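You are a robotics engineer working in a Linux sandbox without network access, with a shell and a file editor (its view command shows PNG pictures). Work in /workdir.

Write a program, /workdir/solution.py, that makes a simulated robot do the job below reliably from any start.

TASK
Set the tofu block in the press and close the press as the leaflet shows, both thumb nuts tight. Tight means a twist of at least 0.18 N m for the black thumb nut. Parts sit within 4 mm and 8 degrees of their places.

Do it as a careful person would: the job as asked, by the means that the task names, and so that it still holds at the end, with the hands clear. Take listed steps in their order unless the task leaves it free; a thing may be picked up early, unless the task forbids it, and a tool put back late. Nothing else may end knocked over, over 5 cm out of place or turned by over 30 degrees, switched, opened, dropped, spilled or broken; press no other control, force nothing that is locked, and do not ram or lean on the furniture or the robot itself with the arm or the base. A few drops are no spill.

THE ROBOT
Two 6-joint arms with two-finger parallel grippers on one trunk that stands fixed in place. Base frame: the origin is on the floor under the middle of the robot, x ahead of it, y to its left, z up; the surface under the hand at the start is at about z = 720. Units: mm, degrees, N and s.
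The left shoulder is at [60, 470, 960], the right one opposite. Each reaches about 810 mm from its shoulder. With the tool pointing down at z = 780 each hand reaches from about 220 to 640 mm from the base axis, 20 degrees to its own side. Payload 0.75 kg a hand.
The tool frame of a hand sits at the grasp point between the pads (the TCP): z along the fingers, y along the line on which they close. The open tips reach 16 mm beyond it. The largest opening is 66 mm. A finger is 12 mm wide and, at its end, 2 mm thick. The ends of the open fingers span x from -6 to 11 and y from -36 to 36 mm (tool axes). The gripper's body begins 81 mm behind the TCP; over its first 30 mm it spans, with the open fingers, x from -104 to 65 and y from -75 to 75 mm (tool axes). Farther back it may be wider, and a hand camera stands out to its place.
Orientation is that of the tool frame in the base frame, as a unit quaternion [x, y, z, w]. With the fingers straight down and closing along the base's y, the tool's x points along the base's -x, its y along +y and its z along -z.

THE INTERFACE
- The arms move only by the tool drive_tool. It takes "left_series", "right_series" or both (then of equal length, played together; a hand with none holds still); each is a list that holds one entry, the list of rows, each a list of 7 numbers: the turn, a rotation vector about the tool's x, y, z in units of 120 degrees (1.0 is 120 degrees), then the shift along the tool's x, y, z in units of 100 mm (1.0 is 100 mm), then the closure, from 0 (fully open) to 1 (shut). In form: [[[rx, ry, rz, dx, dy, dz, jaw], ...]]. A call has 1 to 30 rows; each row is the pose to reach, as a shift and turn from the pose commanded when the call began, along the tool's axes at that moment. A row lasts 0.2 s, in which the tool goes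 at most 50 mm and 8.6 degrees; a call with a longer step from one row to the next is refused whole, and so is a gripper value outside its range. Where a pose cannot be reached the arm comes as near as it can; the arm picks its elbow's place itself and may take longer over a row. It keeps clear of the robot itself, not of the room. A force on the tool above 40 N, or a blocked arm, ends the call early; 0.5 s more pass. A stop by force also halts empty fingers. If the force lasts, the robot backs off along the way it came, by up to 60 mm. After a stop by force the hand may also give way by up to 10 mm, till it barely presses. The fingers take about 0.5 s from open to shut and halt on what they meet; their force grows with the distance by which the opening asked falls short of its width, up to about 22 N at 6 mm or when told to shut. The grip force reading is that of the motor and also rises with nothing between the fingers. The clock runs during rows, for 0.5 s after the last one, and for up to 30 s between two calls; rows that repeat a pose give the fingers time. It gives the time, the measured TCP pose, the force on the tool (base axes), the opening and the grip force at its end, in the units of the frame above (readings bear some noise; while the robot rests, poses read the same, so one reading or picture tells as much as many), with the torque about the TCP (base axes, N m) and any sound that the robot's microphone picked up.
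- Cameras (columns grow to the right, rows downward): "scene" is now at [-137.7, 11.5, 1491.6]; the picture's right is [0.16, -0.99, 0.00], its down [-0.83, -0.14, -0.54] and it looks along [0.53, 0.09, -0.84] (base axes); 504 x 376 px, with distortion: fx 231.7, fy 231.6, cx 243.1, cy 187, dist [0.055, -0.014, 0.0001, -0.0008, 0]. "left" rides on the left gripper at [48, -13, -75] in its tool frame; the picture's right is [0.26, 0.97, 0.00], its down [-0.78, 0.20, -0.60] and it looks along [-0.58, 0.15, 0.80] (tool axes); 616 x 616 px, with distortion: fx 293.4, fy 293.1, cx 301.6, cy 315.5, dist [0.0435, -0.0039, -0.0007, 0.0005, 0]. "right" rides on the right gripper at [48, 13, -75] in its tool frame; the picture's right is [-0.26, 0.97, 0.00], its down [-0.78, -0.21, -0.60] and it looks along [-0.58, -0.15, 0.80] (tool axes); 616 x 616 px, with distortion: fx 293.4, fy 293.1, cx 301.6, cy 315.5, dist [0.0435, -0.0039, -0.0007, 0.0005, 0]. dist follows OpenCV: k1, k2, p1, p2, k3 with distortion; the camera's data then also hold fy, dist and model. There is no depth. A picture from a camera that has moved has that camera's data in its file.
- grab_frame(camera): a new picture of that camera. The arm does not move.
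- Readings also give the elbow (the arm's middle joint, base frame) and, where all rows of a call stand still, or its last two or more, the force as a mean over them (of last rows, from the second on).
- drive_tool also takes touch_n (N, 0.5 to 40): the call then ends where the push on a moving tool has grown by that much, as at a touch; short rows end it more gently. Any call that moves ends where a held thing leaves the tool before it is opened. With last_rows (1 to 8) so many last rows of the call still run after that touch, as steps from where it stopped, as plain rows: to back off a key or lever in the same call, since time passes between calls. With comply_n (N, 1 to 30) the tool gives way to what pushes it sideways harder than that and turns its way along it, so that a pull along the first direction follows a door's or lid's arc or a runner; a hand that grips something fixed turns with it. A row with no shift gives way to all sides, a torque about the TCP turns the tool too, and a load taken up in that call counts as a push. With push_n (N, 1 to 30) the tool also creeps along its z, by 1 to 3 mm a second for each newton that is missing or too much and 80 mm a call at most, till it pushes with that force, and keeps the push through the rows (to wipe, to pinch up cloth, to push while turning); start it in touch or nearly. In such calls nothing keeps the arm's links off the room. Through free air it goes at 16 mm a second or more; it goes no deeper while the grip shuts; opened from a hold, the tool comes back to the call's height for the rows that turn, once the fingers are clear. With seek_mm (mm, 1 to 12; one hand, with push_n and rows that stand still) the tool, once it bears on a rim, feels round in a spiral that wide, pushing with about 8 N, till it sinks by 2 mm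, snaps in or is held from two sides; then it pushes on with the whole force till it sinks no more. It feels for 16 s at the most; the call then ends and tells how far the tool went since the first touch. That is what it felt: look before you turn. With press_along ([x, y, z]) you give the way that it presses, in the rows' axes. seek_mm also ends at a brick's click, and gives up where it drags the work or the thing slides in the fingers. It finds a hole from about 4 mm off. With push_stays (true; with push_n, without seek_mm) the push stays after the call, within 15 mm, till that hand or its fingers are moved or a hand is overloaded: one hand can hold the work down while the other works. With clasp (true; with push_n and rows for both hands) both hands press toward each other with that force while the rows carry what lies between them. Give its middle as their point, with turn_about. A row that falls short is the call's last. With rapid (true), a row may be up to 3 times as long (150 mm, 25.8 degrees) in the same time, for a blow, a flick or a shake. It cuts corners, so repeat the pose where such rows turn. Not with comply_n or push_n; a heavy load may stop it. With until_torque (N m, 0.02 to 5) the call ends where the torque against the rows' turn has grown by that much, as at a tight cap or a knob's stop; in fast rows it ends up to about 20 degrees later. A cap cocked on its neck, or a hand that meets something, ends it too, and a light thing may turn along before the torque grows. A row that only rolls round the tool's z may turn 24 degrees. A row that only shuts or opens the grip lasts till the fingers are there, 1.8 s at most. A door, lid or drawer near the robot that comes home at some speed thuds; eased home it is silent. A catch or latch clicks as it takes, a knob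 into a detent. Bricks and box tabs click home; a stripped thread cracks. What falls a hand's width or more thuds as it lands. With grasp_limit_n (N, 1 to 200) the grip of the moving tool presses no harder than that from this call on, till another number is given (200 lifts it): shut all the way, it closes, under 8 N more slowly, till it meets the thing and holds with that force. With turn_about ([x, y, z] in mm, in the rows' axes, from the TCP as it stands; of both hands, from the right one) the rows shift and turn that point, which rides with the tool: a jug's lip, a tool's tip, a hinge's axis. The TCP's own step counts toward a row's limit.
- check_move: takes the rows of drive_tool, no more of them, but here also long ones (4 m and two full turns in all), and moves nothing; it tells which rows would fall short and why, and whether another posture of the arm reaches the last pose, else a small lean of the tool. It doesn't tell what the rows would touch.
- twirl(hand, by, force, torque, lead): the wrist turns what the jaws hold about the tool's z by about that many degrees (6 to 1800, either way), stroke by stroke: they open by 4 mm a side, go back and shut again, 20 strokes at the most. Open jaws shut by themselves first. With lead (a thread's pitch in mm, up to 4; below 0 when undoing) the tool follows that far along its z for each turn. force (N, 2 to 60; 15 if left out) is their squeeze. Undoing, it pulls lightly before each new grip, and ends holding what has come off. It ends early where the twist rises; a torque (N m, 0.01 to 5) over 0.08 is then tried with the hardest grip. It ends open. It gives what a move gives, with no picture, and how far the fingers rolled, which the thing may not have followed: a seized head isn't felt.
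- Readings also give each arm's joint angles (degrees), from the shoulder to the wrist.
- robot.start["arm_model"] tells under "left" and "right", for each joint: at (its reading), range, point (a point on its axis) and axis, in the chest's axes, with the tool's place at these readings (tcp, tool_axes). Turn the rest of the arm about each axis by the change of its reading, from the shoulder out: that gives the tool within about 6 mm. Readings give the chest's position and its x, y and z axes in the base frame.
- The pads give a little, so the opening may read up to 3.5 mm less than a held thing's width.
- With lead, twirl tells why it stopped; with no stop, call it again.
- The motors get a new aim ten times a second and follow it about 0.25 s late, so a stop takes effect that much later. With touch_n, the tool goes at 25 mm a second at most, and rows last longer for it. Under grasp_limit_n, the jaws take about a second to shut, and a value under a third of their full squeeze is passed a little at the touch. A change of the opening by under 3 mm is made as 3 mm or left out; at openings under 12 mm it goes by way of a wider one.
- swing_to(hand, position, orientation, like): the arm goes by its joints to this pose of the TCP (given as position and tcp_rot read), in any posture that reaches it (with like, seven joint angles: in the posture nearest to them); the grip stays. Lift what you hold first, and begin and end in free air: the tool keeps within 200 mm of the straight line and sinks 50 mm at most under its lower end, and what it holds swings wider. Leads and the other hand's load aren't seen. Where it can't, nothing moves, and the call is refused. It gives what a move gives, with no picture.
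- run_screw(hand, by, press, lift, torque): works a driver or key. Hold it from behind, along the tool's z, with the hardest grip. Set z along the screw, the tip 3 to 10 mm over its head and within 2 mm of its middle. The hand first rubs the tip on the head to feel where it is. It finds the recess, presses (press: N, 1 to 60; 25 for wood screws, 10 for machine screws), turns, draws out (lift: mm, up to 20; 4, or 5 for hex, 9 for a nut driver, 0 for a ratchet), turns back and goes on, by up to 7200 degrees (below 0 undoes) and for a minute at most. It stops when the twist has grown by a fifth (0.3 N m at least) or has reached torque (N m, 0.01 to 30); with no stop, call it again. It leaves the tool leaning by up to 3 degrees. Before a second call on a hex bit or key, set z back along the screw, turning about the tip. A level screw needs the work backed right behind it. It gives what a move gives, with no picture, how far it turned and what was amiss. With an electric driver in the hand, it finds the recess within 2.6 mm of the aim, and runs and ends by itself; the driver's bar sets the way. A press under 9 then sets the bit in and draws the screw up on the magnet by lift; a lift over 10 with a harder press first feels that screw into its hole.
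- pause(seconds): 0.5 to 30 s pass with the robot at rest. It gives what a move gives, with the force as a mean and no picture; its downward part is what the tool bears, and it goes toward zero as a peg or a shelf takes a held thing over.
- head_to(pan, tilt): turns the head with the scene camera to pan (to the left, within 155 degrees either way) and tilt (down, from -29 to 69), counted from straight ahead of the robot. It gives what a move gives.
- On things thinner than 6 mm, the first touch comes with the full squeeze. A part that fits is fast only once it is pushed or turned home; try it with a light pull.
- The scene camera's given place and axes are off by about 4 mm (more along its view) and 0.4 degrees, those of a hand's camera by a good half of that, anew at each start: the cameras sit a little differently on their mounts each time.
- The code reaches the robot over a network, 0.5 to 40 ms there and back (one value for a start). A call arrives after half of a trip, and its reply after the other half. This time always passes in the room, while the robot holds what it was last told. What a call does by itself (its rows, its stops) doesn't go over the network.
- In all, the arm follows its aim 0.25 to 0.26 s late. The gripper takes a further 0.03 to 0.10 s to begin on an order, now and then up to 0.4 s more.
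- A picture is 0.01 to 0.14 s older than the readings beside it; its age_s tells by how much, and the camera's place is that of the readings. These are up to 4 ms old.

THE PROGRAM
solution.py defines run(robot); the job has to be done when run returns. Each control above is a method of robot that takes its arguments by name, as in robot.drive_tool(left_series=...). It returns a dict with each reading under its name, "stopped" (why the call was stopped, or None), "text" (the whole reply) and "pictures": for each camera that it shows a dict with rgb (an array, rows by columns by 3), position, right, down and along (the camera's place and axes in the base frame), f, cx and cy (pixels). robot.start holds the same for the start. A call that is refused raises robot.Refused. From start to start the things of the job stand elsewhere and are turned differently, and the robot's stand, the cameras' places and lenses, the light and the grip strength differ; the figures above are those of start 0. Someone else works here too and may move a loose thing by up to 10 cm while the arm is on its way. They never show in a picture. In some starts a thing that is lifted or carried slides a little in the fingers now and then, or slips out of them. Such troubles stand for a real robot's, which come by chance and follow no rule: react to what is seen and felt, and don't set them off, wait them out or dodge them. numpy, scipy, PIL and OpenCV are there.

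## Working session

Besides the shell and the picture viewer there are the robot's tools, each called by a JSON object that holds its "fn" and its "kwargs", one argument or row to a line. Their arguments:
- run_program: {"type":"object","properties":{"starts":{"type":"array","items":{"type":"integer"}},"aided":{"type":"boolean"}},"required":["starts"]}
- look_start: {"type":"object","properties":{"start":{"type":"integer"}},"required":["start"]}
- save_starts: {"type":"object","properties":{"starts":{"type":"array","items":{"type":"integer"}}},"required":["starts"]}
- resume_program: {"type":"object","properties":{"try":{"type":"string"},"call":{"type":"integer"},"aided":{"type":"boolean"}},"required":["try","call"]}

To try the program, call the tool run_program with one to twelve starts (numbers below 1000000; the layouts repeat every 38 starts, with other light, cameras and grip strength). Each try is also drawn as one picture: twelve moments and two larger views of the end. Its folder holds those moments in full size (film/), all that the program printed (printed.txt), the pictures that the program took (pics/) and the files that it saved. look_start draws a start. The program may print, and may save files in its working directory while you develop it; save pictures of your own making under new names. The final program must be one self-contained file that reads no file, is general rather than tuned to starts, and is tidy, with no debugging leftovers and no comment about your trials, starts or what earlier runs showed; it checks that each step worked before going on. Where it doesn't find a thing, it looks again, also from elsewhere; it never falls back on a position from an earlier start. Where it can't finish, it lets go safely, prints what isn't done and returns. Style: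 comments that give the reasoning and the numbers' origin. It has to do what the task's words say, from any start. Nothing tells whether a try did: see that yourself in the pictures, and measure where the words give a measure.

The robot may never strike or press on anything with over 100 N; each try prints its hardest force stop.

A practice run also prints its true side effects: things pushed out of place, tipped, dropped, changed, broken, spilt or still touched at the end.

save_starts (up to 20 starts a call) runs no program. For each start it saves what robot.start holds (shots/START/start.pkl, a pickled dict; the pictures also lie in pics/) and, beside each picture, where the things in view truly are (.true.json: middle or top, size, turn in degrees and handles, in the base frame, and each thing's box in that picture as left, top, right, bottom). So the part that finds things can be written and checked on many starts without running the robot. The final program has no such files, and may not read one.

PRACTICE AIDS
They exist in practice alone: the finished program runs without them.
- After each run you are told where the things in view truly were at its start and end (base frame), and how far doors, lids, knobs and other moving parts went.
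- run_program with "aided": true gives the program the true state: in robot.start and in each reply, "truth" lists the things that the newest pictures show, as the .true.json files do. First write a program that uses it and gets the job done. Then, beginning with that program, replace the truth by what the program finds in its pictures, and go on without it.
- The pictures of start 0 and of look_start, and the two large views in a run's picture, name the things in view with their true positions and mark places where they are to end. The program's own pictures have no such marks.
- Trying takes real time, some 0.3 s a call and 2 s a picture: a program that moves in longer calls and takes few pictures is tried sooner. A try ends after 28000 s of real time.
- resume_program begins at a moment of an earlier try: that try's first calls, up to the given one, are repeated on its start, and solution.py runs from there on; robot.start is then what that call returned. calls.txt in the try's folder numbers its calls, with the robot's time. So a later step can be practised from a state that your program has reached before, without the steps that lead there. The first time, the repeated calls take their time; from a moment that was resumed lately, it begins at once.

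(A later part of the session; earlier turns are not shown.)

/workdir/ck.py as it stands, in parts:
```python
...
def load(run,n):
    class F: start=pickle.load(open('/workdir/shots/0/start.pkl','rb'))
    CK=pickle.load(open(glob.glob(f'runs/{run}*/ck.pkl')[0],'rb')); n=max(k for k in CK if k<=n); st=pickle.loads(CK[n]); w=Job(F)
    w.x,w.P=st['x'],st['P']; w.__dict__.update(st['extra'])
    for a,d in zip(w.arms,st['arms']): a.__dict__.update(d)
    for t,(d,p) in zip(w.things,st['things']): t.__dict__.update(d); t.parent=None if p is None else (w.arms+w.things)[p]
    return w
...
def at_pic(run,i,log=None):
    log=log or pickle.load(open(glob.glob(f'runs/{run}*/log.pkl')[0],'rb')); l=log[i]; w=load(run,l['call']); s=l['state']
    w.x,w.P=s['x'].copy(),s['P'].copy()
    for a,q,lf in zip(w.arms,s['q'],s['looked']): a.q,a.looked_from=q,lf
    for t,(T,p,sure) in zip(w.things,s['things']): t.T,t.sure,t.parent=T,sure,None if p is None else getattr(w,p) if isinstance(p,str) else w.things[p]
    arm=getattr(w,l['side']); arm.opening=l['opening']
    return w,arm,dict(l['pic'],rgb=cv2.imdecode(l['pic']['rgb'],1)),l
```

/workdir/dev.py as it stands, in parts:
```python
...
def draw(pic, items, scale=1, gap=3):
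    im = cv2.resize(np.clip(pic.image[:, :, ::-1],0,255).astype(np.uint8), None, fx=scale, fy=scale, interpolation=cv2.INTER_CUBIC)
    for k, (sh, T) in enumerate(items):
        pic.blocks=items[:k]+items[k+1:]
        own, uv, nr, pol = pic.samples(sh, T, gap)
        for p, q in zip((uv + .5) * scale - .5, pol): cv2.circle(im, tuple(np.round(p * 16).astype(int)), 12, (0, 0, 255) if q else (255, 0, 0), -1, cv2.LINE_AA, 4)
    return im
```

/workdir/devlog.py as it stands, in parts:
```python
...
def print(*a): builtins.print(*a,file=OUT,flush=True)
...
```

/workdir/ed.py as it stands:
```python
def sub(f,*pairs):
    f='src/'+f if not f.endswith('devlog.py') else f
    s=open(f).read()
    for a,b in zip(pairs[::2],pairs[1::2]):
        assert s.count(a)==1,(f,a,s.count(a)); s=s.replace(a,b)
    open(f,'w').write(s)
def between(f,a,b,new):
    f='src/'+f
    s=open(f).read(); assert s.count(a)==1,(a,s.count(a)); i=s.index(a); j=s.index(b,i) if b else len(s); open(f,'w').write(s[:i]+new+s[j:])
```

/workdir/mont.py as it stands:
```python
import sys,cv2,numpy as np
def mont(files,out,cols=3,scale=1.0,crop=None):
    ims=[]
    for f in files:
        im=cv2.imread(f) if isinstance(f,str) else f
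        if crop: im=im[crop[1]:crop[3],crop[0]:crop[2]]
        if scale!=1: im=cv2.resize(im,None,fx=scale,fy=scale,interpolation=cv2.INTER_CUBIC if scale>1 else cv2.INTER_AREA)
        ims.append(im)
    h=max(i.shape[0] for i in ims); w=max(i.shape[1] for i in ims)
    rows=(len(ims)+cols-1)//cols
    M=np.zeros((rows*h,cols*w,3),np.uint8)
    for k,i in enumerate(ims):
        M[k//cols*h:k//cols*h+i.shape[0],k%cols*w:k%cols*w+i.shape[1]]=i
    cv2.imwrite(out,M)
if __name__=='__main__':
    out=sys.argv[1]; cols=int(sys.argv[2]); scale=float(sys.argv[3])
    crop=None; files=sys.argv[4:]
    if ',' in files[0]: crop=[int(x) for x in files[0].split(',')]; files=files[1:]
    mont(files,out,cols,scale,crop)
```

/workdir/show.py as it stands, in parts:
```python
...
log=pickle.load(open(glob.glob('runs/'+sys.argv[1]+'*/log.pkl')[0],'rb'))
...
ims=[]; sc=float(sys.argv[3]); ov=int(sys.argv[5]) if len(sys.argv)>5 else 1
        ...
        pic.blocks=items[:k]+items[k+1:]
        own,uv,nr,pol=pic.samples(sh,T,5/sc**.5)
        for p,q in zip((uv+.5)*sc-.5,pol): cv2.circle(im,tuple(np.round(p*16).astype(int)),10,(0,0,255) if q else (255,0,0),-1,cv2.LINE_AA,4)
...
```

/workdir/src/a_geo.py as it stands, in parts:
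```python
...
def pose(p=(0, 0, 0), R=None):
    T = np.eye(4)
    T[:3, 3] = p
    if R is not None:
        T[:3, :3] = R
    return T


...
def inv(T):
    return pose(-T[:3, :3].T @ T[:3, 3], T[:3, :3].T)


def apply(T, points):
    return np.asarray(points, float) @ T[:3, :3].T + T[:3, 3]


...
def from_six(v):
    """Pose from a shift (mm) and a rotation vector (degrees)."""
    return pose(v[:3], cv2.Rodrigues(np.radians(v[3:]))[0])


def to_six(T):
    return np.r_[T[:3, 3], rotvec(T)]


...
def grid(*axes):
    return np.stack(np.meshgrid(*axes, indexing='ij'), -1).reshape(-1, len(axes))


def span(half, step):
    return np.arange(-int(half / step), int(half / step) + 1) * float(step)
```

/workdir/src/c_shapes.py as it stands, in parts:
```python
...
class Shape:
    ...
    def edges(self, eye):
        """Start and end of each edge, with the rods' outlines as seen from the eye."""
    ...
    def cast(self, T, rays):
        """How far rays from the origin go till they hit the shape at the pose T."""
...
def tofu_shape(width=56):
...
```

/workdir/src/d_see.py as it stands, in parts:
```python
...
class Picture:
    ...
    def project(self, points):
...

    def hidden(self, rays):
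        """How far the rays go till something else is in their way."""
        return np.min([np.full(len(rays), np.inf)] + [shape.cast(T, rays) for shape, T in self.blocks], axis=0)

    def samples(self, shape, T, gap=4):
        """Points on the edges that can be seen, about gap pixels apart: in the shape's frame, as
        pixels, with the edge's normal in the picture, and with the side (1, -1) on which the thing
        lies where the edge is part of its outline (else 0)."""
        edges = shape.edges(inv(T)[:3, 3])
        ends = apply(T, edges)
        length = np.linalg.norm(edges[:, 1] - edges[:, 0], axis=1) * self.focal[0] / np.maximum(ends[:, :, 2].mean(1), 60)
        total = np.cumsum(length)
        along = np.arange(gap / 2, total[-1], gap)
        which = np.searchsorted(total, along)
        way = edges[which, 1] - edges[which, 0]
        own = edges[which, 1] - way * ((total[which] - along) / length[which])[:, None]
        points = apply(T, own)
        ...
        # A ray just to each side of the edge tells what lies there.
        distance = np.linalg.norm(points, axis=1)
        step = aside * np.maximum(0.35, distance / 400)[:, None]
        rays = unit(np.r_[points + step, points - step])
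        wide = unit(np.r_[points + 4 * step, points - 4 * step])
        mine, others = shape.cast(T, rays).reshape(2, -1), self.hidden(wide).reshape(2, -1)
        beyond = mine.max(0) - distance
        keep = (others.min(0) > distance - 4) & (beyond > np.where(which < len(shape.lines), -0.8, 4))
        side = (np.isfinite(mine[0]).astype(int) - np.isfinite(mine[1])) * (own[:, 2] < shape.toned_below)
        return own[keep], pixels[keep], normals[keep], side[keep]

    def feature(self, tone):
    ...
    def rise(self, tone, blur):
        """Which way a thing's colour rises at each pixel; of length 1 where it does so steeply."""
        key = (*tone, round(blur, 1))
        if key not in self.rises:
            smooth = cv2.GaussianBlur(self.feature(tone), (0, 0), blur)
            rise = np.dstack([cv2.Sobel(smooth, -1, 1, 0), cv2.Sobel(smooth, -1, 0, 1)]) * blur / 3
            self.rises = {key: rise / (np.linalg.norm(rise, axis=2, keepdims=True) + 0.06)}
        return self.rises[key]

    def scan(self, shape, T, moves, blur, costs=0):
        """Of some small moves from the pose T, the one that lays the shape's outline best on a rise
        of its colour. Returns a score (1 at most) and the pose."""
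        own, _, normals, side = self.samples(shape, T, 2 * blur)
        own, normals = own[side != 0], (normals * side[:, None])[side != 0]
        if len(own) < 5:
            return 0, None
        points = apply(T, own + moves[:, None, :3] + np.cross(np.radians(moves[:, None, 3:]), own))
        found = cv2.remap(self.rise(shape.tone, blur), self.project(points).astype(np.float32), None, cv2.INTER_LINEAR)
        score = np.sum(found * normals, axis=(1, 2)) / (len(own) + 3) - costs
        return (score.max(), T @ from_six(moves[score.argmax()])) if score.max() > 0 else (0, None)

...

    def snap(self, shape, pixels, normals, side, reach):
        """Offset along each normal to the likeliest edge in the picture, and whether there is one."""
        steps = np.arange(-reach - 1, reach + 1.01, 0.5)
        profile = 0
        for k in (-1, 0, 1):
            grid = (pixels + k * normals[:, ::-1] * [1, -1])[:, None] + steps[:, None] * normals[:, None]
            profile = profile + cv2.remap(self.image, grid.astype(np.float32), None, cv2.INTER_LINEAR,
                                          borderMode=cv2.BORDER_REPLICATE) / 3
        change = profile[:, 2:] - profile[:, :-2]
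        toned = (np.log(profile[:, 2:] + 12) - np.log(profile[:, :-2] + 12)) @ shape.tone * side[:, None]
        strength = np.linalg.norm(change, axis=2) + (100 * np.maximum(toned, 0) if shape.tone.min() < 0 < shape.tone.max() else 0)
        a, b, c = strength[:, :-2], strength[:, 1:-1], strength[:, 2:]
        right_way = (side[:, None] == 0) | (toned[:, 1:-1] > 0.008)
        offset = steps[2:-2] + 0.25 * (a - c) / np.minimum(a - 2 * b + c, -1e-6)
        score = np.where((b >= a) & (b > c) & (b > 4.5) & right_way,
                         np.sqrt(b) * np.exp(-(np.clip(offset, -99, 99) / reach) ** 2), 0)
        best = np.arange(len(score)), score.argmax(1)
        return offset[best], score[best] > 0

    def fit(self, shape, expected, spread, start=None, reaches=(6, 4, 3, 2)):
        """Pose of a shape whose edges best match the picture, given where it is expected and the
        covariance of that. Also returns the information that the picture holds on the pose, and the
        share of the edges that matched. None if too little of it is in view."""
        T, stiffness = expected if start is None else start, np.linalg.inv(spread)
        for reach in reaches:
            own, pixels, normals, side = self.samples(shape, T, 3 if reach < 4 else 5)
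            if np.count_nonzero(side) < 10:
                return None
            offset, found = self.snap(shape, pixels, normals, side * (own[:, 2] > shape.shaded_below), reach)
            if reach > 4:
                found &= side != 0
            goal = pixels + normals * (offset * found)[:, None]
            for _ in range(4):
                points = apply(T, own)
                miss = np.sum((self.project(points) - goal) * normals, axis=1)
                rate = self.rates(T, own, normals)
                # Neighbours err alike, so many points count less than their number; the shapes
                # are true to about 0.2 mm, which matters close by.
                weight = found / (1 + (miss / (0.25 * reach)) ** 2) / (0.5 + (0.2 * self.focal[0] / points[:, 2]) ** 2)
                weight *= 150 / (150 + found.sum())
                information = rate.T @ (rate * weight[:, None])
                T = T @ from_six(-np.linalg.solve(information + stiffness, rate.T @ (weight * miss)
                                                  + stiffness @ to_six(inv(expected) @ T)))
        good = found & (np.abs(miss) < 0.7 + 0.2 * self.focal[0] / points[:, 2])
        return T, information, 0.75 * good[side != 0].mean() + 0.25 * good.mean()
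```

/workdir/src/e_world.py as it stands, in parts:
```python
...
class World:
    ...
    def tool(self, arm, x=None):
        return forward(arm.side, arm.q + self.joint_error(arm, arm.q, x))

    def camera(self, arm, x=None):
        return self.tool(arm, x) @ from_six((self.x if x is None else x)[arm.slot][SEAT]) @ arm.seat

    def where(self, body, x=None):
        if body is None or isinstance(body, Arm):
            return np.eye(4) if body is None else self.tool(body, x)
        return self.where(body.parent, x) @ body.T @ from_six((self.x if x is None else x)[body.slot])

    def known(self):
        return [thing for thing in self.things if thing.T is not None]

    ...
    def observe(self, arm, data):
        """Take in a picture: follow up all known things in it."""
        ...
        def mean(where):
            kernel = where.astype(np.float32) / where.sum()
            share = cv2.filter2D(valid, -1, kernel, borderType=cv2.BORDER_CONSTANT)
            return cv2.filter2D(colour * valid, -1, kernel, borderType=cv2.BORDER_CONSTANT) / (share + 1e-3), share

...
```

```bash
cd /workdir && cat runs/028_start5/out.txt | cut -c1-220 | sed -n 1,200p
```

```text
-- call 0 t 0
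  pic0 [9] l z1001 base0.88 boar0.91 bar0.85 plat0.98 tofu1.00 bask0.98 nut0.80 nut0.85 coll0.76
  pic1 [11] l z960 base0.81 boar0.95 plat0.98 tofu0.98 bask0.98 coll0.80
  pic2 [13] l z973 base0.99 boar0.91 plat0.97 tofu0.99 bask0.97
  pic3 [15] l z982 boar0.89 plat0.93 tofu1.00 bask0.99 coll1.00
  pic4 [21] r z998 base0.88 boar0.45! bar0.99 plat0.98 tofu0.94 bask0.83 nut0.82 coll0.83 coll0.98
  pic5 [23] r z961 base0.79 boar0.77 bar1.00 plat0.81 nut0.76 nut0.82 coll0.91 coll0.94
  pic6 [25] r z970 base0.99 boar0.97 bar0.99 nut0.80 nut0.70
  pic7 [27] r z980 boar0.99 bar1.00 nut0.88 coll0.88
-- call 27 t 41.5
== aside collar left 0 [355. 174. 729.]
  pic8 [30] l z825 base0.58! boar0.54! plat0.95 tofu1.00 coll0.94
  pic9 [33] l z766 base0.81 boar0.64 plat0.93 coll0.96
   sink [0.68 1.97] 1.2
   gripped 22.8 27.2
  pic10 [37] l z780 base0.87 boar0.61! coll0.98 | held [  2.8  -0.1  19.9   0.5 179.4   0.6] rel [ 24.2 195.7  31.6 -88.6   1.3] true [ 22. 198.  31.  -5.]
  pic11 [39] l z780 base0.69 boar1.00 tofu1.00 bask0.94 coll0.95 | held [  2.8  -0.1  19.8   1.  179.2   0.6] rel [158.5 223.   31.8  47.    1.3] true [156. 224.  30. -49.]
  pic12 [41] l z758 base0.73 boar1.00 tofu1.00 coll0.99 | held [  2.8  -0.1  19.7   1.3 179.2   0.7] rel [159.8 223.    9.8  46.5   1.3] true [157. 224.   8. -50.]
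   sink [0.78 2.25] 4.3
  pic13 [43] l z749 base0.61! boar1.00 tofu1.00 coll0.99 | held [  2.8  -0.1  19.8   1.5 179.2   0.7] rel [158.3 221.4   1.5  46.7   1.2] true [156. 223.   0. -50.]
  pic14 [47] l z812 base0.56! boar0.97 bar0.99 tofu1.00 bask1.00 nut0.48! coll0.96
-- call 47 t 68.7
== base left 51 [443.  34. 729.]
  pic15 [49] l z829 base0.98 boar0.76 bar0.96 nut0.78
  pic16 [52] l z772 base0.99 boar0.74 bar0.97 nut0.64
   sink [0.97 1.43] 0.5
   gripped 7.1 4.4
  pic17 [60] l z815 base0.78 boar0.69 bar0.90 nut0.90 nut0.70 coll0.90
-- call 60 t 92.8
== install basket left 6 [-34. -32.  43. 180.  -0.   0.]
  pic18 [62] l z862 base0.59! boar0.87 bar0.78 plat0.99 tofu1.00 bask0.99 nut0.83 nut0.90 coll0.94
  pic19 [65] l z800 boar0.81 bar0.92 plat0.95 tofu1.00 bask0.99
   sink [0.59 1.56] 0.7
   gripped 2.0 26.8
  pic20 [69] l z801 boar0.88 plat0.98 tofu1.00 bask0.94 | held [ -33.9  -31.6   44.1 -179.7    0.1    0.3] rel [258.7 -56.9  28.2   0.5   1. ] true [259. -56.  29.   1.]
  pic21 [72] l z818 base1.00 boar0.97 plat1.00 tofu0.79 bask0.95 | held [ -33.9  -31.6   44.1 -179.6    0.    -0. ] rel [-1.  -1.  44.6 -0.1  0.9] true [-1. -1. 44.  0.]
  pic22 [74] l z794 base1.00 boar0.98 plat1.00 tofu0.85 bask0.96 | held [ -34.   -31.6   44.1 -179.6    0.    -0.1] rel [ 0.5  1.3 20.5 -0.2  0.9] true [ 0.  1. 21.  0.]
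   sink [0.39 1.24] 5.8
  pic23 [76] l z780 base1.00 boar0.98 plat1.00 tofu0.95 bask0.95 | held [ -33.9  -31.6   44.  -179.7   -0.1    0. ] rel [-0.3 -0.3  7.1  0.1  1. ] true [0. 0. 8. 0.]
  pic24 [80] l z841 base0.93 boar0.71 tofu0.88 bask0.98 coll0.94
-- call 80 t 122.5
== seated basket [  -0.2   -0.2   -0.7    0.     0.  -179.7]
-- call 80 t 122.5
== install tofu left 26 [ -2.   0.  31. 180.  -0.   0.]
  pic25 [83] l z851 base0.96 boar0.77 plat0.90 tofu1.00 bask0.95 nut0.85 nut0.58! coll0.90
  pic26 [85] l z792 base0.95 boar0.86 bar0.89 tofu1.00 bask0.85 nut0.70 coll0.93
   sink [1.78 0.04] 1.9
   gripped 46.3 6.3
  pic27 [89] l z787 base0.92 boar0.82 bar0.87 tofu0.89 bask0.88 nut0.82 coll0.96 | held [ -2.1   0.4  31.4 178.3  -0.1  -1. ] rel [255.   54.8  25.7  -3.    2.3] true [254.  54.  28.  -3.]
   [90] drive_tool STOPPED: stopped in row 6 (left hand): the held thing left the tool; the commanded pose is now the measured one
   [90] sound ['heard: thud']
== SETBACK the left arm was stopped in row 6 (left hand): the held thing left the tool; the commanded pose is now the measured one
  pic28 [95] l z950 base0.94 boar0.83 plat0.97 tofu0.38! bask0.91 nut0.86 nut0.72 coll0.95
-- call 97 t 151.5
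== install tofu left 26 [ -2.   0.  31. 180.  -0.   0.]
  pic29 [99] l z852 base0.96 boar0.77 plat0.89 tofu1.00 bask0.95 nut0.80 nut0.46! coll0.92
  pic30 [101] l z792 base0.93 boar0.85 bar0.89 tofu0.99 bask0.88 nut0.78 coll0.95
   sink [0.95 0.4 ] 0.7
   gripped 46.2 5.6
  pic31 [105] l z786 base0.89 boar0.86 bar0.85 tofu0.89 bask0.87 nut0.81 coll1.00 | held [ -2.6   0.4  29.9 177.7   0.    1. ] rel [255.7  56.3  26.1  -3.3   2.5] true [255.  55.  28.  -3.]
  pic32 [107] l z840 base0.97 boar0.79 bar0.96 tofu0.83 bask1.00 nut0.91 | held [ -2.6   0.4  29.9 177.5   0.    1. ] rel [ 1.1  0.5 80.  -0.   0.3] true [ 1.  0. 80.  0.]
  pic33 [109] l z819 base0.99 boar0.76 bar0.99 tofu0.84 bask0.96 nut0.77 nut0.60! | held [ -2.6   0.4  29.9 177.3   0.    0.8] rel [ 0.5  0.3 59.3 -0.1  0.4] true [ 0.  0. 60.  0.]
   sink [ 0.6  -2.18] -1.0
  pic34 [111] l z801 base0.99 boar0.71 bar0.99 tofu0.88 bask0.96 nut0.91 nut0.65! | held [ -2.6   0.4  29.9 177.1   0.1   0.8] rel [ 0.7  0.5 41.8 -0.1  0.4] true [ 1.  0. 42.  0.]
   sink [0.25 0.61] 4.1
  pic35 [113] l z770 base0.97 boar0.50! bar0.99 tofu0.92 bask0.98 nut0.91 | held [ -2.7   0.4  29.9 177.    0.1   1.2] rel [ 0.2  0.3 10.4  0.   0.4] true [ 0. -1. 12.  0.]
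  pic36 [117] l z829 base0.91 boar0.69 bar0.80 tofu0.88 bask0.52! nut0.77 nut0.39! coll0.90
-- call 117 t 180.6
== seated tofu [-1.8  0.6 -0.9  0.3  0.2  0.2]
-- call 117 t 180.6
== install plate left 20 [   5.    0.   25.   -0. -168.   -0.]
  pic37 [121] l z838 base1.00 boar0.79 plat0.97 coll0.67
  pic38 [124] l z781 base1.00 boar0.93 plat0.98
   sink [0.89 1.13] 1.4
   gripped 15.0 26.6
   [127] drive_tool STOPPED: stopped in row 5 (left hand): the held thing left the tool; the commanded pose is now the measured one
== SETBACK the left arm was stopped in row 5 (left hand): the held thing left the tool; the commanded pose is now the measured one
  pic39 [132] l z847 base0.99 boar0.82 plat0.97 coll0.79
-- call 135 t 211.4
== install plate left 19 [   5.    0.   25.   -0. -168.   -0.]
  pic40 [137] l z839 base1.00 boar0.85 plat0.97 coll0.83
  pic41 [140] l z781 base1.00 boar0.92 plat0.98
   sink [0.89 1.09] 1.5
   gripped 15.0 26.8
  pic42 [144] l z785 base0.99 boar0.97 plat0.97 | held [   3.2    0.2   25.5    0.2 -167.3    1. ] rel [ 163.5 -165.8   29.7   20.5    0.4] true [ 163. -166.   31.   21.]
   [145] drive_tool STOPPED: stopped in row 8 (left hand): the held thing left the tool; the commanded pose is now the measured one
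   [145] sound ['heard: thud']
== SETBACK the left arm was stopped in row 8 (left hand): the held thing left the tool; the commanded pose is now the measured one
  pic43 [150] l z948 base0.97 boar0.89 plat0.34! tofu1.00 bask0.95
-- call 152 t 231.4
== install plate left 20 [   7.    0.   24.   -0. -162.   -0.]
  pic44 [154] l z837 base0.99 boar0.85 plat0.97 bask0.93
  pic45 [157] l z780 base1.00 boar0.92 plat0.98
   sink [1.38 0.68] 1.0
   gripped 15.0 27.2
  pic46 [161] l z782 base0.99 boar0.99 plat0.98 | held [   6.2    0.1   25.    -0.2 -161.6    0.3] rel [ 136.1 -157.4   26.8   20.5    0.4] true [ 136. -157.   28.   21.]
  pic47 [163] l z837 base0.97 boar0.61! plat0.38! | held [   6.2    0.1   25.    -0.2 -161.6    0.3] rel [-0.   0.9 82.5 -0.2  0.2] true [ 0.  1. 83.  0.]
  pic48 [164] l z837 base0.97 boar0.61! plat0.47! | held [   6.2    0.1   25.    -0.2 -161.6    0.3] rel [ 0.   1.  82.2 -0.2  0.2] true [ 0.  1. 83.  0.]
== SETBACK the plate is not where it was
   sink [1.46 0.39] 2.6
  pic49 [170] l z810 base0.99 boar0.86 plat0.95 bask0.90
-- call 173 t 262.1
== install plate left 20 [   7.    0.   24.   -0. -162.   -0.]
  pic50 [175] l z836 base0.99 boar0.87 plat0.97 bask0.99
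  pic51 [178] l z779 base0.99 boar0.93 plat0.99
   sink [ 1.11 -0.43] 0.3
   gripped 15.0 26.9
  pic52 [182] l z782 base0.96 boar1.00 plat0.98 | held [   5.2    0.2   24.3    0.1 -161.4    0.9] rel [ 136.8 -155.3   27.6   20.4    0.7] true [ 136. -155.   29.   20.]
  pic53 [184] l z839 base0.97 boar0.61! plat0.35! | held [   5.2    0.2   24.3    0.1 -161.5    0.9] rel [ 0.2 -0.6 85.1 -0.1  0.1] true [ 0. -1. 86.  0.]
  pic54 [185] l z838 base0.97 boar0.62! plat0.49! | held [   5.2    0.2   24.3    0.1 -161.5    0.9] rel [ 0.3 -0.4 84.3 -0.1  0.1] true [ 0. -1. 85.  0.]
== SETBACK the plate is not where it was
   sink [1.51 0.23] 5.6
  pic55 [191] l z808 base0.99 boar0.85 plat0.97 bask0.94
-- call 194 t 292.4
== install plate left 20 [   7.    0.   24.   -0. -162.   -0.]
  pic56 [196] l z836 base0.99 boar0.87 plat0.96 bask0.90
  pic57 [199] l z779 base1.00 boar0.92 plat0.98
   sink [0.39 0.12] 1.5
   gripped 15.0 27.0
  pic58 [203] l z782 base0.99 boar0.99 plat0.98 | held [   6.8    0.2   24.6   -0.2 -161.7    0.6] rel [ 139.1 -154.8   27.2   20.     0.6] true [ 139. -155.   28.   20.]
  pic59 [205] l z837 base0.97 boar0.61! plat0.28! | held [   6.8    0.2   24.6   -0.2 -161.7    0.6] rel [-1.1  0.4 82.5 -0.1  0.1] true [-1.  0. 83.  0.]
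  pic60 [206] l z837 base0.97 boar0.61! plat0.45! | held [   6.8    0.2   24.6   -0.2 -161.7    0.6] rel [-1.   0.5 82.2 -0.1  0.1] true [-1.  0. 83.  0.]
== SETBACK the plate is not where it was
   sink [2.37 0.39] 3.9
  pic61 [212] l z807 base0.99 boar0.85 plat0.96 bask0.95
-- call 215 t 321.9
== install plate left 19 [   5.    0.   25.   -0. -168.   -0.]
  pic62 [217] l z840 base0.99 boar0.87 plat0.97 bask0.96
  pic63 [220] l z781 base0.98 boar0.93 plat0.98
   sink [0.87 0.65] 0.5
   gripped 15.0 26.9
  pic64 [224] l z785 base0.98 boar1.00 plat0.98 | held [   4.9    0.2   25.5   -0.2 -167.8    0.7] rel [ 140.4 -152.6   29.2   19.5    0.8] true [ 140. -153.   31.   20.]
  pic65 [226] l z840 base0.97 boar0.65 plat0.56! | held [   4.9    0.2   25.5   -0.2 -167.8    0.7] rel [ 0.3  1.7 85.2 -0.2  0.4] true [ 0.  1. 86.  0.]
  pic66 [227] l z840 base0.97 boar0.66 plat0.53! | held [   4.9    0.2   25.5   -0.2 -167.8    0.7] rel [ 0.4  1.8 84.9 -0.2  0.4] true [ 0.  2. 85.  0.]
== SETBACK the plate is not where it was
   sink [2.75 0.05] 6.0
  pic67 [233] l z811 base0.99 boar0.86 plat0.96 bask0.98
-- call 236 t 352.3
== install plate left 19 [   5.    0.   25.   -0. -168.   -0.]
  pic68 [238] l z839 base0.99 boar0.87 plat0.99 bask0.95
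  pic69 [241] l z780 base0.97 boar0.92 plat0.98
   sink [0.45 0.23] 1.8
   gripped 15.0 27.3
  pic70 [245] l z785 base0.97 boar0.99 plat0.97 | held [   5.5    0.2   25.3   -0.2 -167.8    0.7] rel [ 140.5 -150.2   29.5   19.2    0.5] true [ 140. -150.   31.   19.]
  pic71 [247] l z839 base0.97 boar0.66 plat0.43! | held [   5.5    0.2   25.3   -0.2 -167.8    0.7] rel [-0.6  0.8 84.  -0.3  0.1] true [-1.  1. 79.  0.]
  pic72 [248] l z838 base0.95 boar0.66 plat0.48! | held [   5.5    0.2   25.3   -0.2 -167.8    0.7] rel [-0.5  1.  83.2 -0.3  0.1] true [-1.  1. 79.  0.]
== SETBACK the plate is not where it was
   sink [0.46 5.19] 6.7
  pic73 [254] l z810 base0.98 boar0.86 plat0.95 bask0.94
the plate is not in its place; the bar is not in its place; the collar is not in its place; the collar is not in its place; the nut is not in its place; the nut is not in its place; a nut is not tight; a nut is not tight
```

```bash
cd /workdir && export OMP_NUM_THREADS=1 OPENBLAS_NUM_THREADS=1 && cat dev.py && python3 show.py 028_start5 2 1.4 "[47,59]" 1
```

```text
import pickle,glob,time,sys
for f in sorted(glob.glob('/workdir/src/*.py')):
    exec(compile(open(f).read(),f,'exec'))
np.set_printoptions(precision=2, suppress=True, linewidth=200)
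from mont import mont
NAMES = {'tofu press base': 'base', 'press basket': 'basket', 'tofu block': 'tofu', 'pressing plate': 'plate', 'cross bar': 'bar', 'white collar': 'collar', 'black thumb nut': 'nut','grey prep board':'board'}
def truth_poses(truth):
    return [(NAMES[t['name']], flat(*t['centre'][:2], t['foot_top_z'][0], t['yaw'])) for t in truth if t['name'] in NAMES]
def draw(pic, items, scale=1, gap=3):
    im = cv2.resize(np.clip(pic.image[:, :, ::-1],0,255).astype(np.uint8), None, fx=scale, fy=scale, interpolation=cv2.INTER_CUBIC)
    for k, (sh, T) in enumerate(items):
        pic.blocks=items[:k]+items[k+1:]
        own, uv, nr, pol = pic.samples(sh, T, gap)
        for p, q in zip((uv + .5) * scale - .5, pol): cv2.circle(im, tuple(np.round(p * 16).astype(int)), 12, (0, 0, 255) if q else (255, 0, 0), -1, cv2.LINE_AA, 4)
    return im
```

View /workdir/v/a.png

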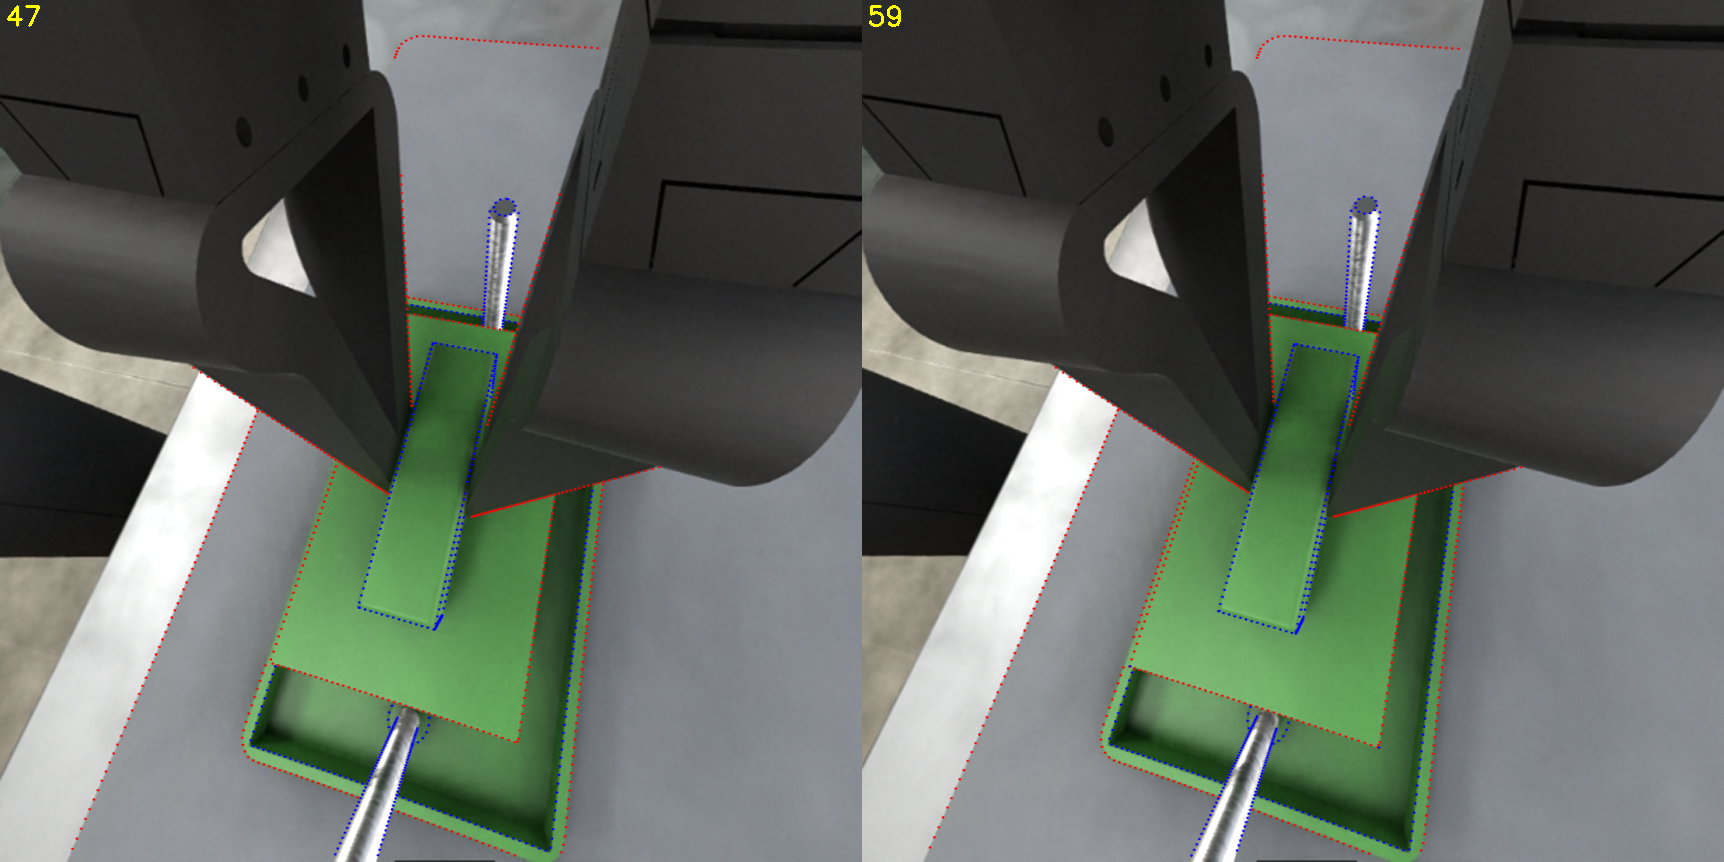

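```bash
cd /workdir && export OMP_NUM_THREADS=1 OPENBLAS_NUM_THREADS=1 && sed -n 1,60p runs/028_start0/out.txt | cut -c1-200; python3 show.py 028_start0 3 1.05 "[10,11,12]" 1
```

```text
-- call 0 t 0
  pic0 [7] l z1002 base0.81 boar0.80 plat0.94 tofu0.97 bask0.96 nut0.94
  pic1 [9] l z1001 base0.73 boar0.90 bar1.00 plat0.98 bask0.95 nut0.93 nut0.93
  pic2 [11] l z961 base0.93 boar1.00 bar0.99 plat0.99 tofu1.00 bask0.99 nut0.79
  pic3 [13] l z971 base0.98 boar1.00 tofu1.00 bask0.99
  pic4 [15] l z981 base0.99 boar1.00 plat0.82 tofu1.00 bask0.92
  pic5 [19] r z1000 base0.68 boar0.95 bar0.91 plat0.98 tofu0.94 bask0.74 nut0.85 nut0.93 coll0.79 coll1.00
  pic6 [21] r z999 base0.69 boar0.99 bar0.93 plat0.98 tofu0.95 bask0.81 nut0.88
  pic7 [23] r z961 base0.96 boar0.96 bar0.99 plat0.96 nut0.81 coll0.96
  pic8 [25] r z968 base0.98 boar0.95 bar0.98 coll0.93 coll0.89
  pic9 [27] r z982 base0.99 boar0.80 bar0.98 nut0.90 coll0.85 coll0.94
-- call 27 t 43.3
== base left 36 [439.  32. 729.]
  pic10 [30] l z828 base0.92 boar0.68 bar0.99 nut0.84 coll0.87 coll0.87
  pic11 [33] l z774 base0.99 boar0.60! bar1.00 coll0.79
   sink [0.77 0.78] 2.1
   gripped 6.7 17.7
  pic12 [40] l z812 base0.89 boar0.67 bar1.00 plat0.99 nut0.80 nut0.87 coll0.89
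-- call 40 t 70.4
== install basket left 5 [-34.  32.  43. 180.  -0.   0.]
  pic13 [42] l z862 base0.75 boar0.60! bar0.76 plat0.96 bask0.96
  pic14 [45] l z801 base0.89 boar0.55! bask0.86
   sink [ 0.58 -0.28] 0.6
   gripped 2.2 22.0
  pic15 [49] l z803 boar0.84 bask0.76 | held [-33.3  31.5  41.9 180.    0.1   0.1] rel [207.2 -86.7  31.5   6.8   0.6] true [211. -86.  32.   7.]
  pic16 [51] l z814 base0.95 boar0.80 bar1.00 bask0.90 nut0.85 | held [-33.8  31.5  42.1 179.8   0.2   3.7] rel [-1.6  0.  40.8 -0.   2.4] true [ 2.  0. 39.  0.]
  pic17 [53] l z794 base0.93 boar0.41! bar1.00 bask0.94 nut0.78 | held [-33.9  31.5  42.  179.8   0.2   3.8] rel [-0.2 -1.1 22.5 -0.1  0.6] true [ 3. -1. 23.  0.]
   sink [2.19 2.91] 3.5
  pic18 [56] l z780 base0.97 bar1.00 bask0.99 nut0.88 | held [-33.   31.5  42.1 179.9   0.2  -2.3] rel [-0.9 -0.5 10.6 -0.   3.8] true [1. 0. 8. 0.]
  pic19 [58] l z792 base0.98 bar1.00 bask0.99 nut0.79 | held [ -32.8   31.5   42.2 -180.    -0.2    3. ] rel [ 0.4  0.5 21.2 -0.1  0.8] true [ 3.  1. 22.  0.]
   sink [2.84 4.18] 5.1
  pic20 [60] l z781 base0.98 bar1.00 bask0.99 nut0.81 | held [ -32.    31.5   42.1 -179.4   -0.5    7.5] rel [-2.2  0.7 11.2 -0.3  2.4] true [ 1.  1. 10.  0.]
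  pic21 [62] l z792 base0.97 bar1.00 bask0.99 nut0.78 | held [ -32.3   31.4   42.3 -179.6   -0.3    8.1] rel [ 0.9  1.  20.9  0.1  0.8] true [ 5.  1. 22.  0.]
   sink [2.82 4.58] 5.9
  pic22 [64] l z781 base0.97 bar1.00 bask0.64 nut0.83 | held [ -32.    31.6   40.8 -179.    -0.4   11. ] rel [-1.6 -0.6 12.3 -0.4  1.6] true [ 1.  0. 11.  0.]
  pic23 [66] l z790 base0.97 bar1.00 bask0.98 nut0.79 | held [ -32.3   31.4   42.3 -179.5   -0.3    8.4] rel [-0.9  0.3 17.8  0.   1.7] true [ 3.  1. 18.  0.]
   sink [2.72 1.83] 5.5
  pic24 [69] l z779 base0.97 bar1.00 bask0.99 nut0.81 | held [ -31.9   31.5   42.3 -179.6   -0.4   10.5] rel [-2.7  0.6  7.7 -0.1  1.1] true [1. 1. 8. 0.]
  pic25 [73] l z835 base0.89 boar0.69 bar0.85 bask0.94 nut0.84 nut0.78 coll0.95 coll0.86
-- call 73 t 109.3
== seated basket [-2.6  0.7 -0.2  0.1  0.1  0.1]
-- call 73 t 109.3
== install tofu left 23 [  2.   0.  31.   0. 180.   0.]
  pic26 [76] l z852 boar1.00 tofu1.00
  pic27 [78] l z790 boar0.99 tofu1.00
   sink [1.42 0.53] 1.5
   gripped 45.8 6.8
  pic28 [82] l z790 boar0.99 tofu0.89 | held [   0.4   -0.4   31.     0.  -179.8   -3.1] rel [270.8 119.9  29.6 -38.9   2.3] true [275. 120.  30. -39.]
  pic29 [85] l z839 base0.90 boar0.77 bar0.99 plat0.88 tofu0.86 nut0.94 coll0.89 | held [  0.4  -0.4  31.1   0.  180.    3.5] rel [ 2.2  0.9 79.   0.4  1. ] true [ 5.  1. 79.  0.]
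  pic30 [87] l z820 base0.86 boar0.76 bar0.99 tofu0.84 bask0.99 coll0.87 | held [  0.4  -0.4  31.1  -0.  179.9   3.7] rel [-1.8  0.7 59.6 -0.   0.6] true [ 2.  1. 60.  0.]
   sink [ 0.83 -1.74] -0.3
  pic31 [89] l z802 base0.94 boar0.79 bar0.99 tofu0.83 bask0.96 coll0.85 | held [   0.4   -0.4   31.     0.  -179.9   -3.7] rel [ 0.1  0.6 42.1 -0.1  0.7] true [ 3.  1. 43.  0.]
   sink [1.96 0.76] 4.1
  pic32 [91] l z771 base0.93 boar0.76 bar1.00 tofu0.90 bask0.98 coll0.79 coll0.89 | held [  -0.2   -0.4   30.9    0.1 -179.6   -3.4] rel [-1.   1.8 10.9  0.1  0.7] true [ 3.  2. 12.  0.]
  pic33 [95] l z831 base0.92 boar0.75 bar1.00 plat1.00 tofu0.90 bask0.99 nut0.88 coll0.84
-- call 95 t 143.9
== seated tofu [  -1.3    1.8   -0.5    0.     0.3 -179.9]
-- call 95 t 143.9
== install plate left 4 [ -2.   0.  26. 180.  -0.   0.]
  pic34 [97] l z843 base0.96 boar0.75 plat0.63! tofu0.00! bask0.74 nut0.92 nut0.44! coll0.88
```

View /workdir/v/a.png

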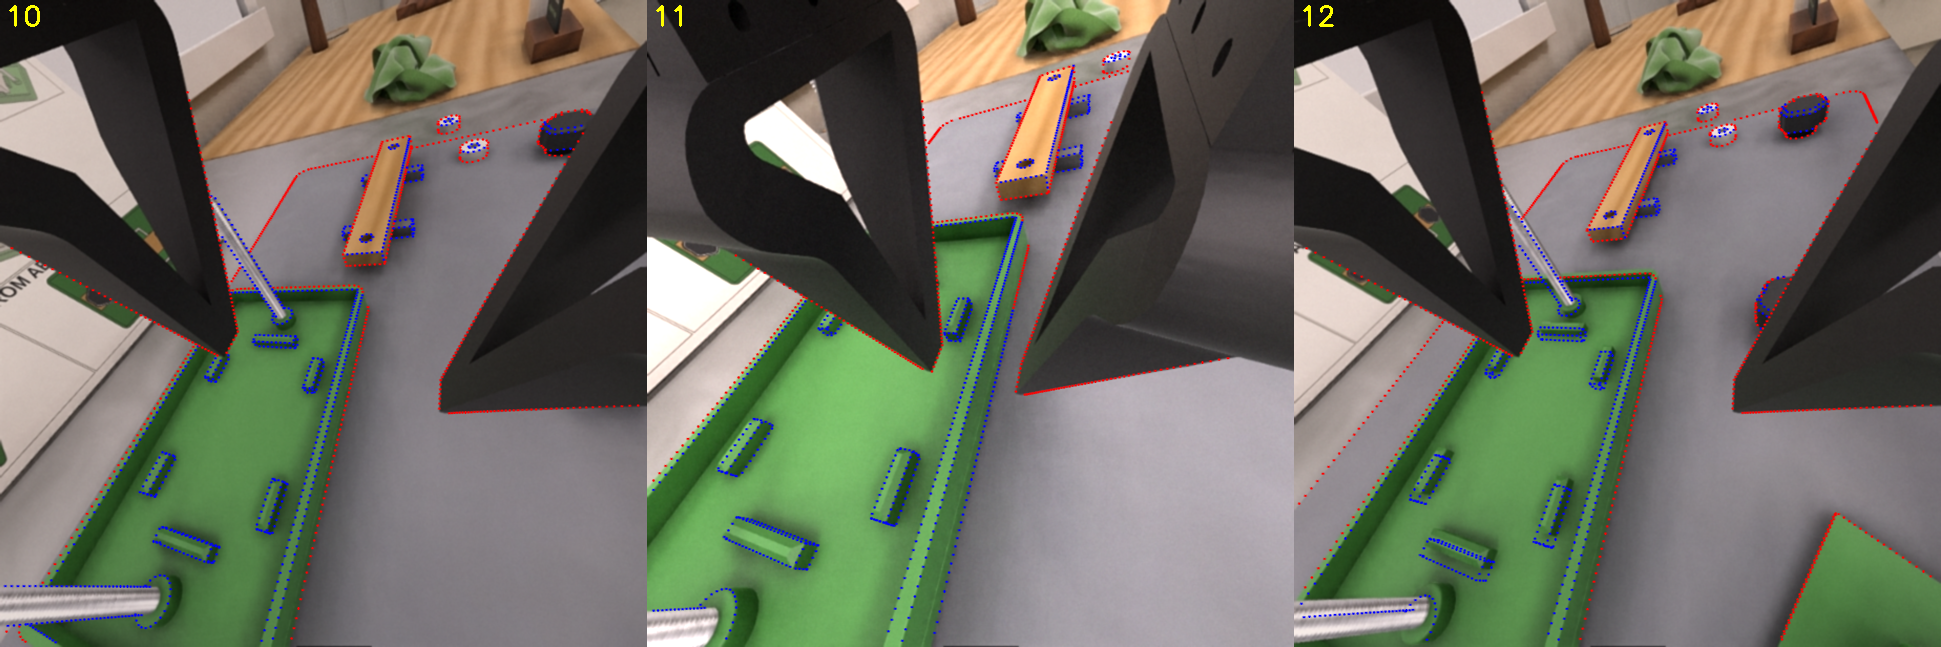

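```bash
cd /workdir && export OMP_NUM_THREADS=1 OPENBLAS_NUM_THREADS=1 && cat > /tmp/e1.py <<'EOF'
from ed import *
between('d_see.py','    def hidden(self, rays):','        edges = shape.edges(inv(T)[:3, 3])','''    def hidden(self, rays, tone=None):
        """How far the rays go till something else (of that colour) is in their way."""
        return np.min([np.full(len(rays), np.inf)] + [shape.cast(T, rays) for shape, T in self.blocks
                                                      if tone is None or np.array_equal(tone, shape.tone)], axis=0)

    def samples(self, shape, T, gap=4):
        """Points on the edges that can be seen, about gap pixels apart: in the shape's frame, as
        pixels, with the edge's normal in the picture, whether it is part of the thing's outline, and
        the side (1, -1) to which the thing's colour should rise there (0 if there is no telling)."""
''')
sub('d_see.py','''        side = (np.isfinite(mine[0]).astype(int) - np.isfinite(mine[1])) * (own[:, 2] < shape.toned_below)
        return own[keep], pixels[keep], normals[keep], side[keep]
''','''        side = np.isfinite(mine[0]).astype(int) - np.isfinite(mine[1])
        on_like = np.isfinite(others) & (self.hidden(wide, shape.tone).reshape(2, -1) == others)
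        toned = ~np.where(side > 0, on_like[1], on_like[0]) & (own[:, 2] < shape.toned_below)
        return own[keep], pixels[keep], normals[keep], side[keep] != 0, (side * toned)[keep]
''',
'''            self.rises = {key: rise / (np.linalg.norm(rise, axis=2, keepdims=True) + 0.06)}
''','''            self.rises = dict([*self.rises.items()][-5:] + [(key, rise / (np.linalg.norm(rise, axis=2, keepdims=True) + 0.06))])
''')
between('d_see.py','    def scan(self, shape, T, moves, blur, costs=0):','    def snap(self','''    def scan(self, shape, T, moves, blur, costs=0, plain=0):
        """Of some small moves from the pose T, the one that lays the shape's outline best on a rise
        of its colour, and its other edges, weighted by plain, on any step in brightness.
        Returns a score (1 at most) and the pose."""
        own, _, normals, _, side = self.samples(shape, T, 2 * blur)
        count = np.count_nonzero(side) + plain * np.count_nonzero(side == 0)
        if count < 5:
            return 0, None

        def across(which, tone):
            points = apply(T, own[which] + moves[:, None, :3] + np.cross(np.radians(moves[:, None, 3:]), own[which]))
            found = cv2.remap(self.rise(tone, blur), self.project(points).astype(np.float32), None, cv2.INTER_LINEAR)
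            return np.sum(found * normals[which], axis=2)

        score = across(side != 0, shape.tone) @ side[side != 0] if side.any() else 0
        if plain and not side.all():
            score = score + plain * np.abs(across(side == 0, (0, 1, 0))).sum(1)
        score = score / (count + 3) - costs
        return (score.max(), T @ from_six(moves[score.argmax()])) if score.max() > 0 else (0, None)

    def near(self, shape, T, spread):
        """Scan for a shape about the pose T, as far as the covariance of that pose allows: along
        the four ways in which its doubt shows most in the picture, from coarse to fine."""
        own, _, normals, outline, _ = self.samples(shape, T, 5)
        if outline.sum() < 6:
            return None
        root = np.linalg.cholesky(spread)
        rates = self.rates(T, own, normals) @ root
        ways = np.linalg.svd(rates, full_matrices=False)[2][:4]
        pixels, ways = np.mean((rates @ ways.T) ** 4, axis=0) ** 0.25, ways @ root.T
        halves, centre = 3 * pixels + 1, np.zeros(4)
        while True:
            step = max(1.0, halves.max() / 12, halves.prod() ** 0.25 / 4)
            sigmas = centre + grid(*[span(half, step) for half in halves]) / pixels
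            _, best = self.scan(shape, T, sigmas @ ways, 1.2 * step, 0.01 * np.sum(sigmas ** 2, axis=1), 0.6)
            if best is None or step < 1.6:
                return best
            centre = np.linalg.lstsq(ways.T, to_six(inv(T) @ best), rcond=None)[0]
            halves = np.minimum(halves, 2 * step)

''')
sub('d_see.py','''            own, pixels, normals, side = self.samples(shape, T, 3 if reach < 4 else 5)
            if np.count_nonzero(side) < 10:''','''            own, pixels, normals, outline, side = self.samples(shape, T, 3 if reach < 4 else 5)
            if outline.sum() < 10:''',
'''                found &= side != 0
''','''                found &= outline
''','good[side != 0].mean()','good[outline].mean()')
s=open('show.py').read().replace('own,uv,nr,pol=pic.samples','own,uv,nr,outl,pol=pic.samples'); open('show.py','w').write(s)
s=open('dev.py').read().replace('own, uv, nr, pol = pic.samples','own, uv, nr, outl, pol = pic.samples'); open('dev.py','w').write(s)
EOF
python3 /tmp/e1.py && cat > t25.py <<'EOF'
"""t25.py RUN idx : replay observe on logged pictures with the present code; show overlay"""
from ck import *
run=sys.argv[1]; log=pickle.load(open(glob.glob(f'runs/{run}*/log.pkl')[0],'rb')); ims=[]
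for i in eval(sys.argv[2]):
    w,arm,data,l=at_pic(run,i,log); load=w.load(arm)
    w.tofu.shape = tofu_shape(min(56, arm.opening + 1) if load is w.tofu else 56)
    t0=time.process_time(); pic=w.observe(arm,data); C=inv(w.camera(arm))
    old=l['poses']
    print(i,'%.2fs'%(time.process_time()-t0),' '.join('%s%.2f%s(%.1f)'%(t.kind[:4],t.last[0],'' if t.seen else '!',np.linalg.norm((C@w.where(t))[:3,3]-o[1][:3,3])) for t,o in zip(w.known(),old) if t.last))
    im=cv2.rotate(draw(pic,[(t.shape,C@w.where(t)) for t in w.known() if t is not w.board]+[(pic.fingers,C@w.tool(arm))],1,5),cv2.ROTATE_180)
    cv2.putText(im,str(i),(5,25),0,0.9,(0,255,255),2); ims.append(im)
mont(ims[:6],'v/a.png',3,1)
EOF
python3 t25.py 028_start5 "[47,48,53,59,65,71]"; python3 t25.py 028_start11 "[26]"; python3 t25.py 028_start0 "[12,16,22,34]"
```

```text
47 0.58s base0.89(0.0) boar0.61!(0.0) plat0.86(0.3)
48 0.90s base0.89(0.0) boar0.61!(0.0) plat0.90(0.5)
53 0.56s base0.91(0.0) boar0.61!(0.0) plat0.80(0.2)
59 0.62s base0.90(0.0) boar0.61!(0.0) plat0.80(0.2)
65 0.47s base0.89(0.0) boar0.65(0.0) plat0.99(0.1)
71 0.55s base0.89(0.0) boar0.66(0.0) plat0.80(1.1)
26 2.19s base0.78(2.5) boar0.51!(0.1) bar0.98(0.1) nut0.87(0.1) coll0.93(0.1)
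12 1.58s base0.98(3.5) boar0.66(0.2) bar0.99(0.1) plat1.00(0.3) nut0.80(0.1) nut0.90(0.2) coll0.89(0.1)
16 0.64s base0.95(0.0) boar0.76(0.0) bar1.00(0.0) bask0.91(0.0) nut0.85(0.0)
22 0.88s base0.98(0.5) boar0.12!(0.0) bar1.00(0.0) bask0.64(0.0) nut0.83(0.0)
34 0.57s base0.96(0.0) boar0.76(0.0) plat0.59!(0.0) tofu0.00!(0.0) bask0.74(0.0) nut0.93(0.0) nut0.40!(0.0) coll0.85(0.0)
```

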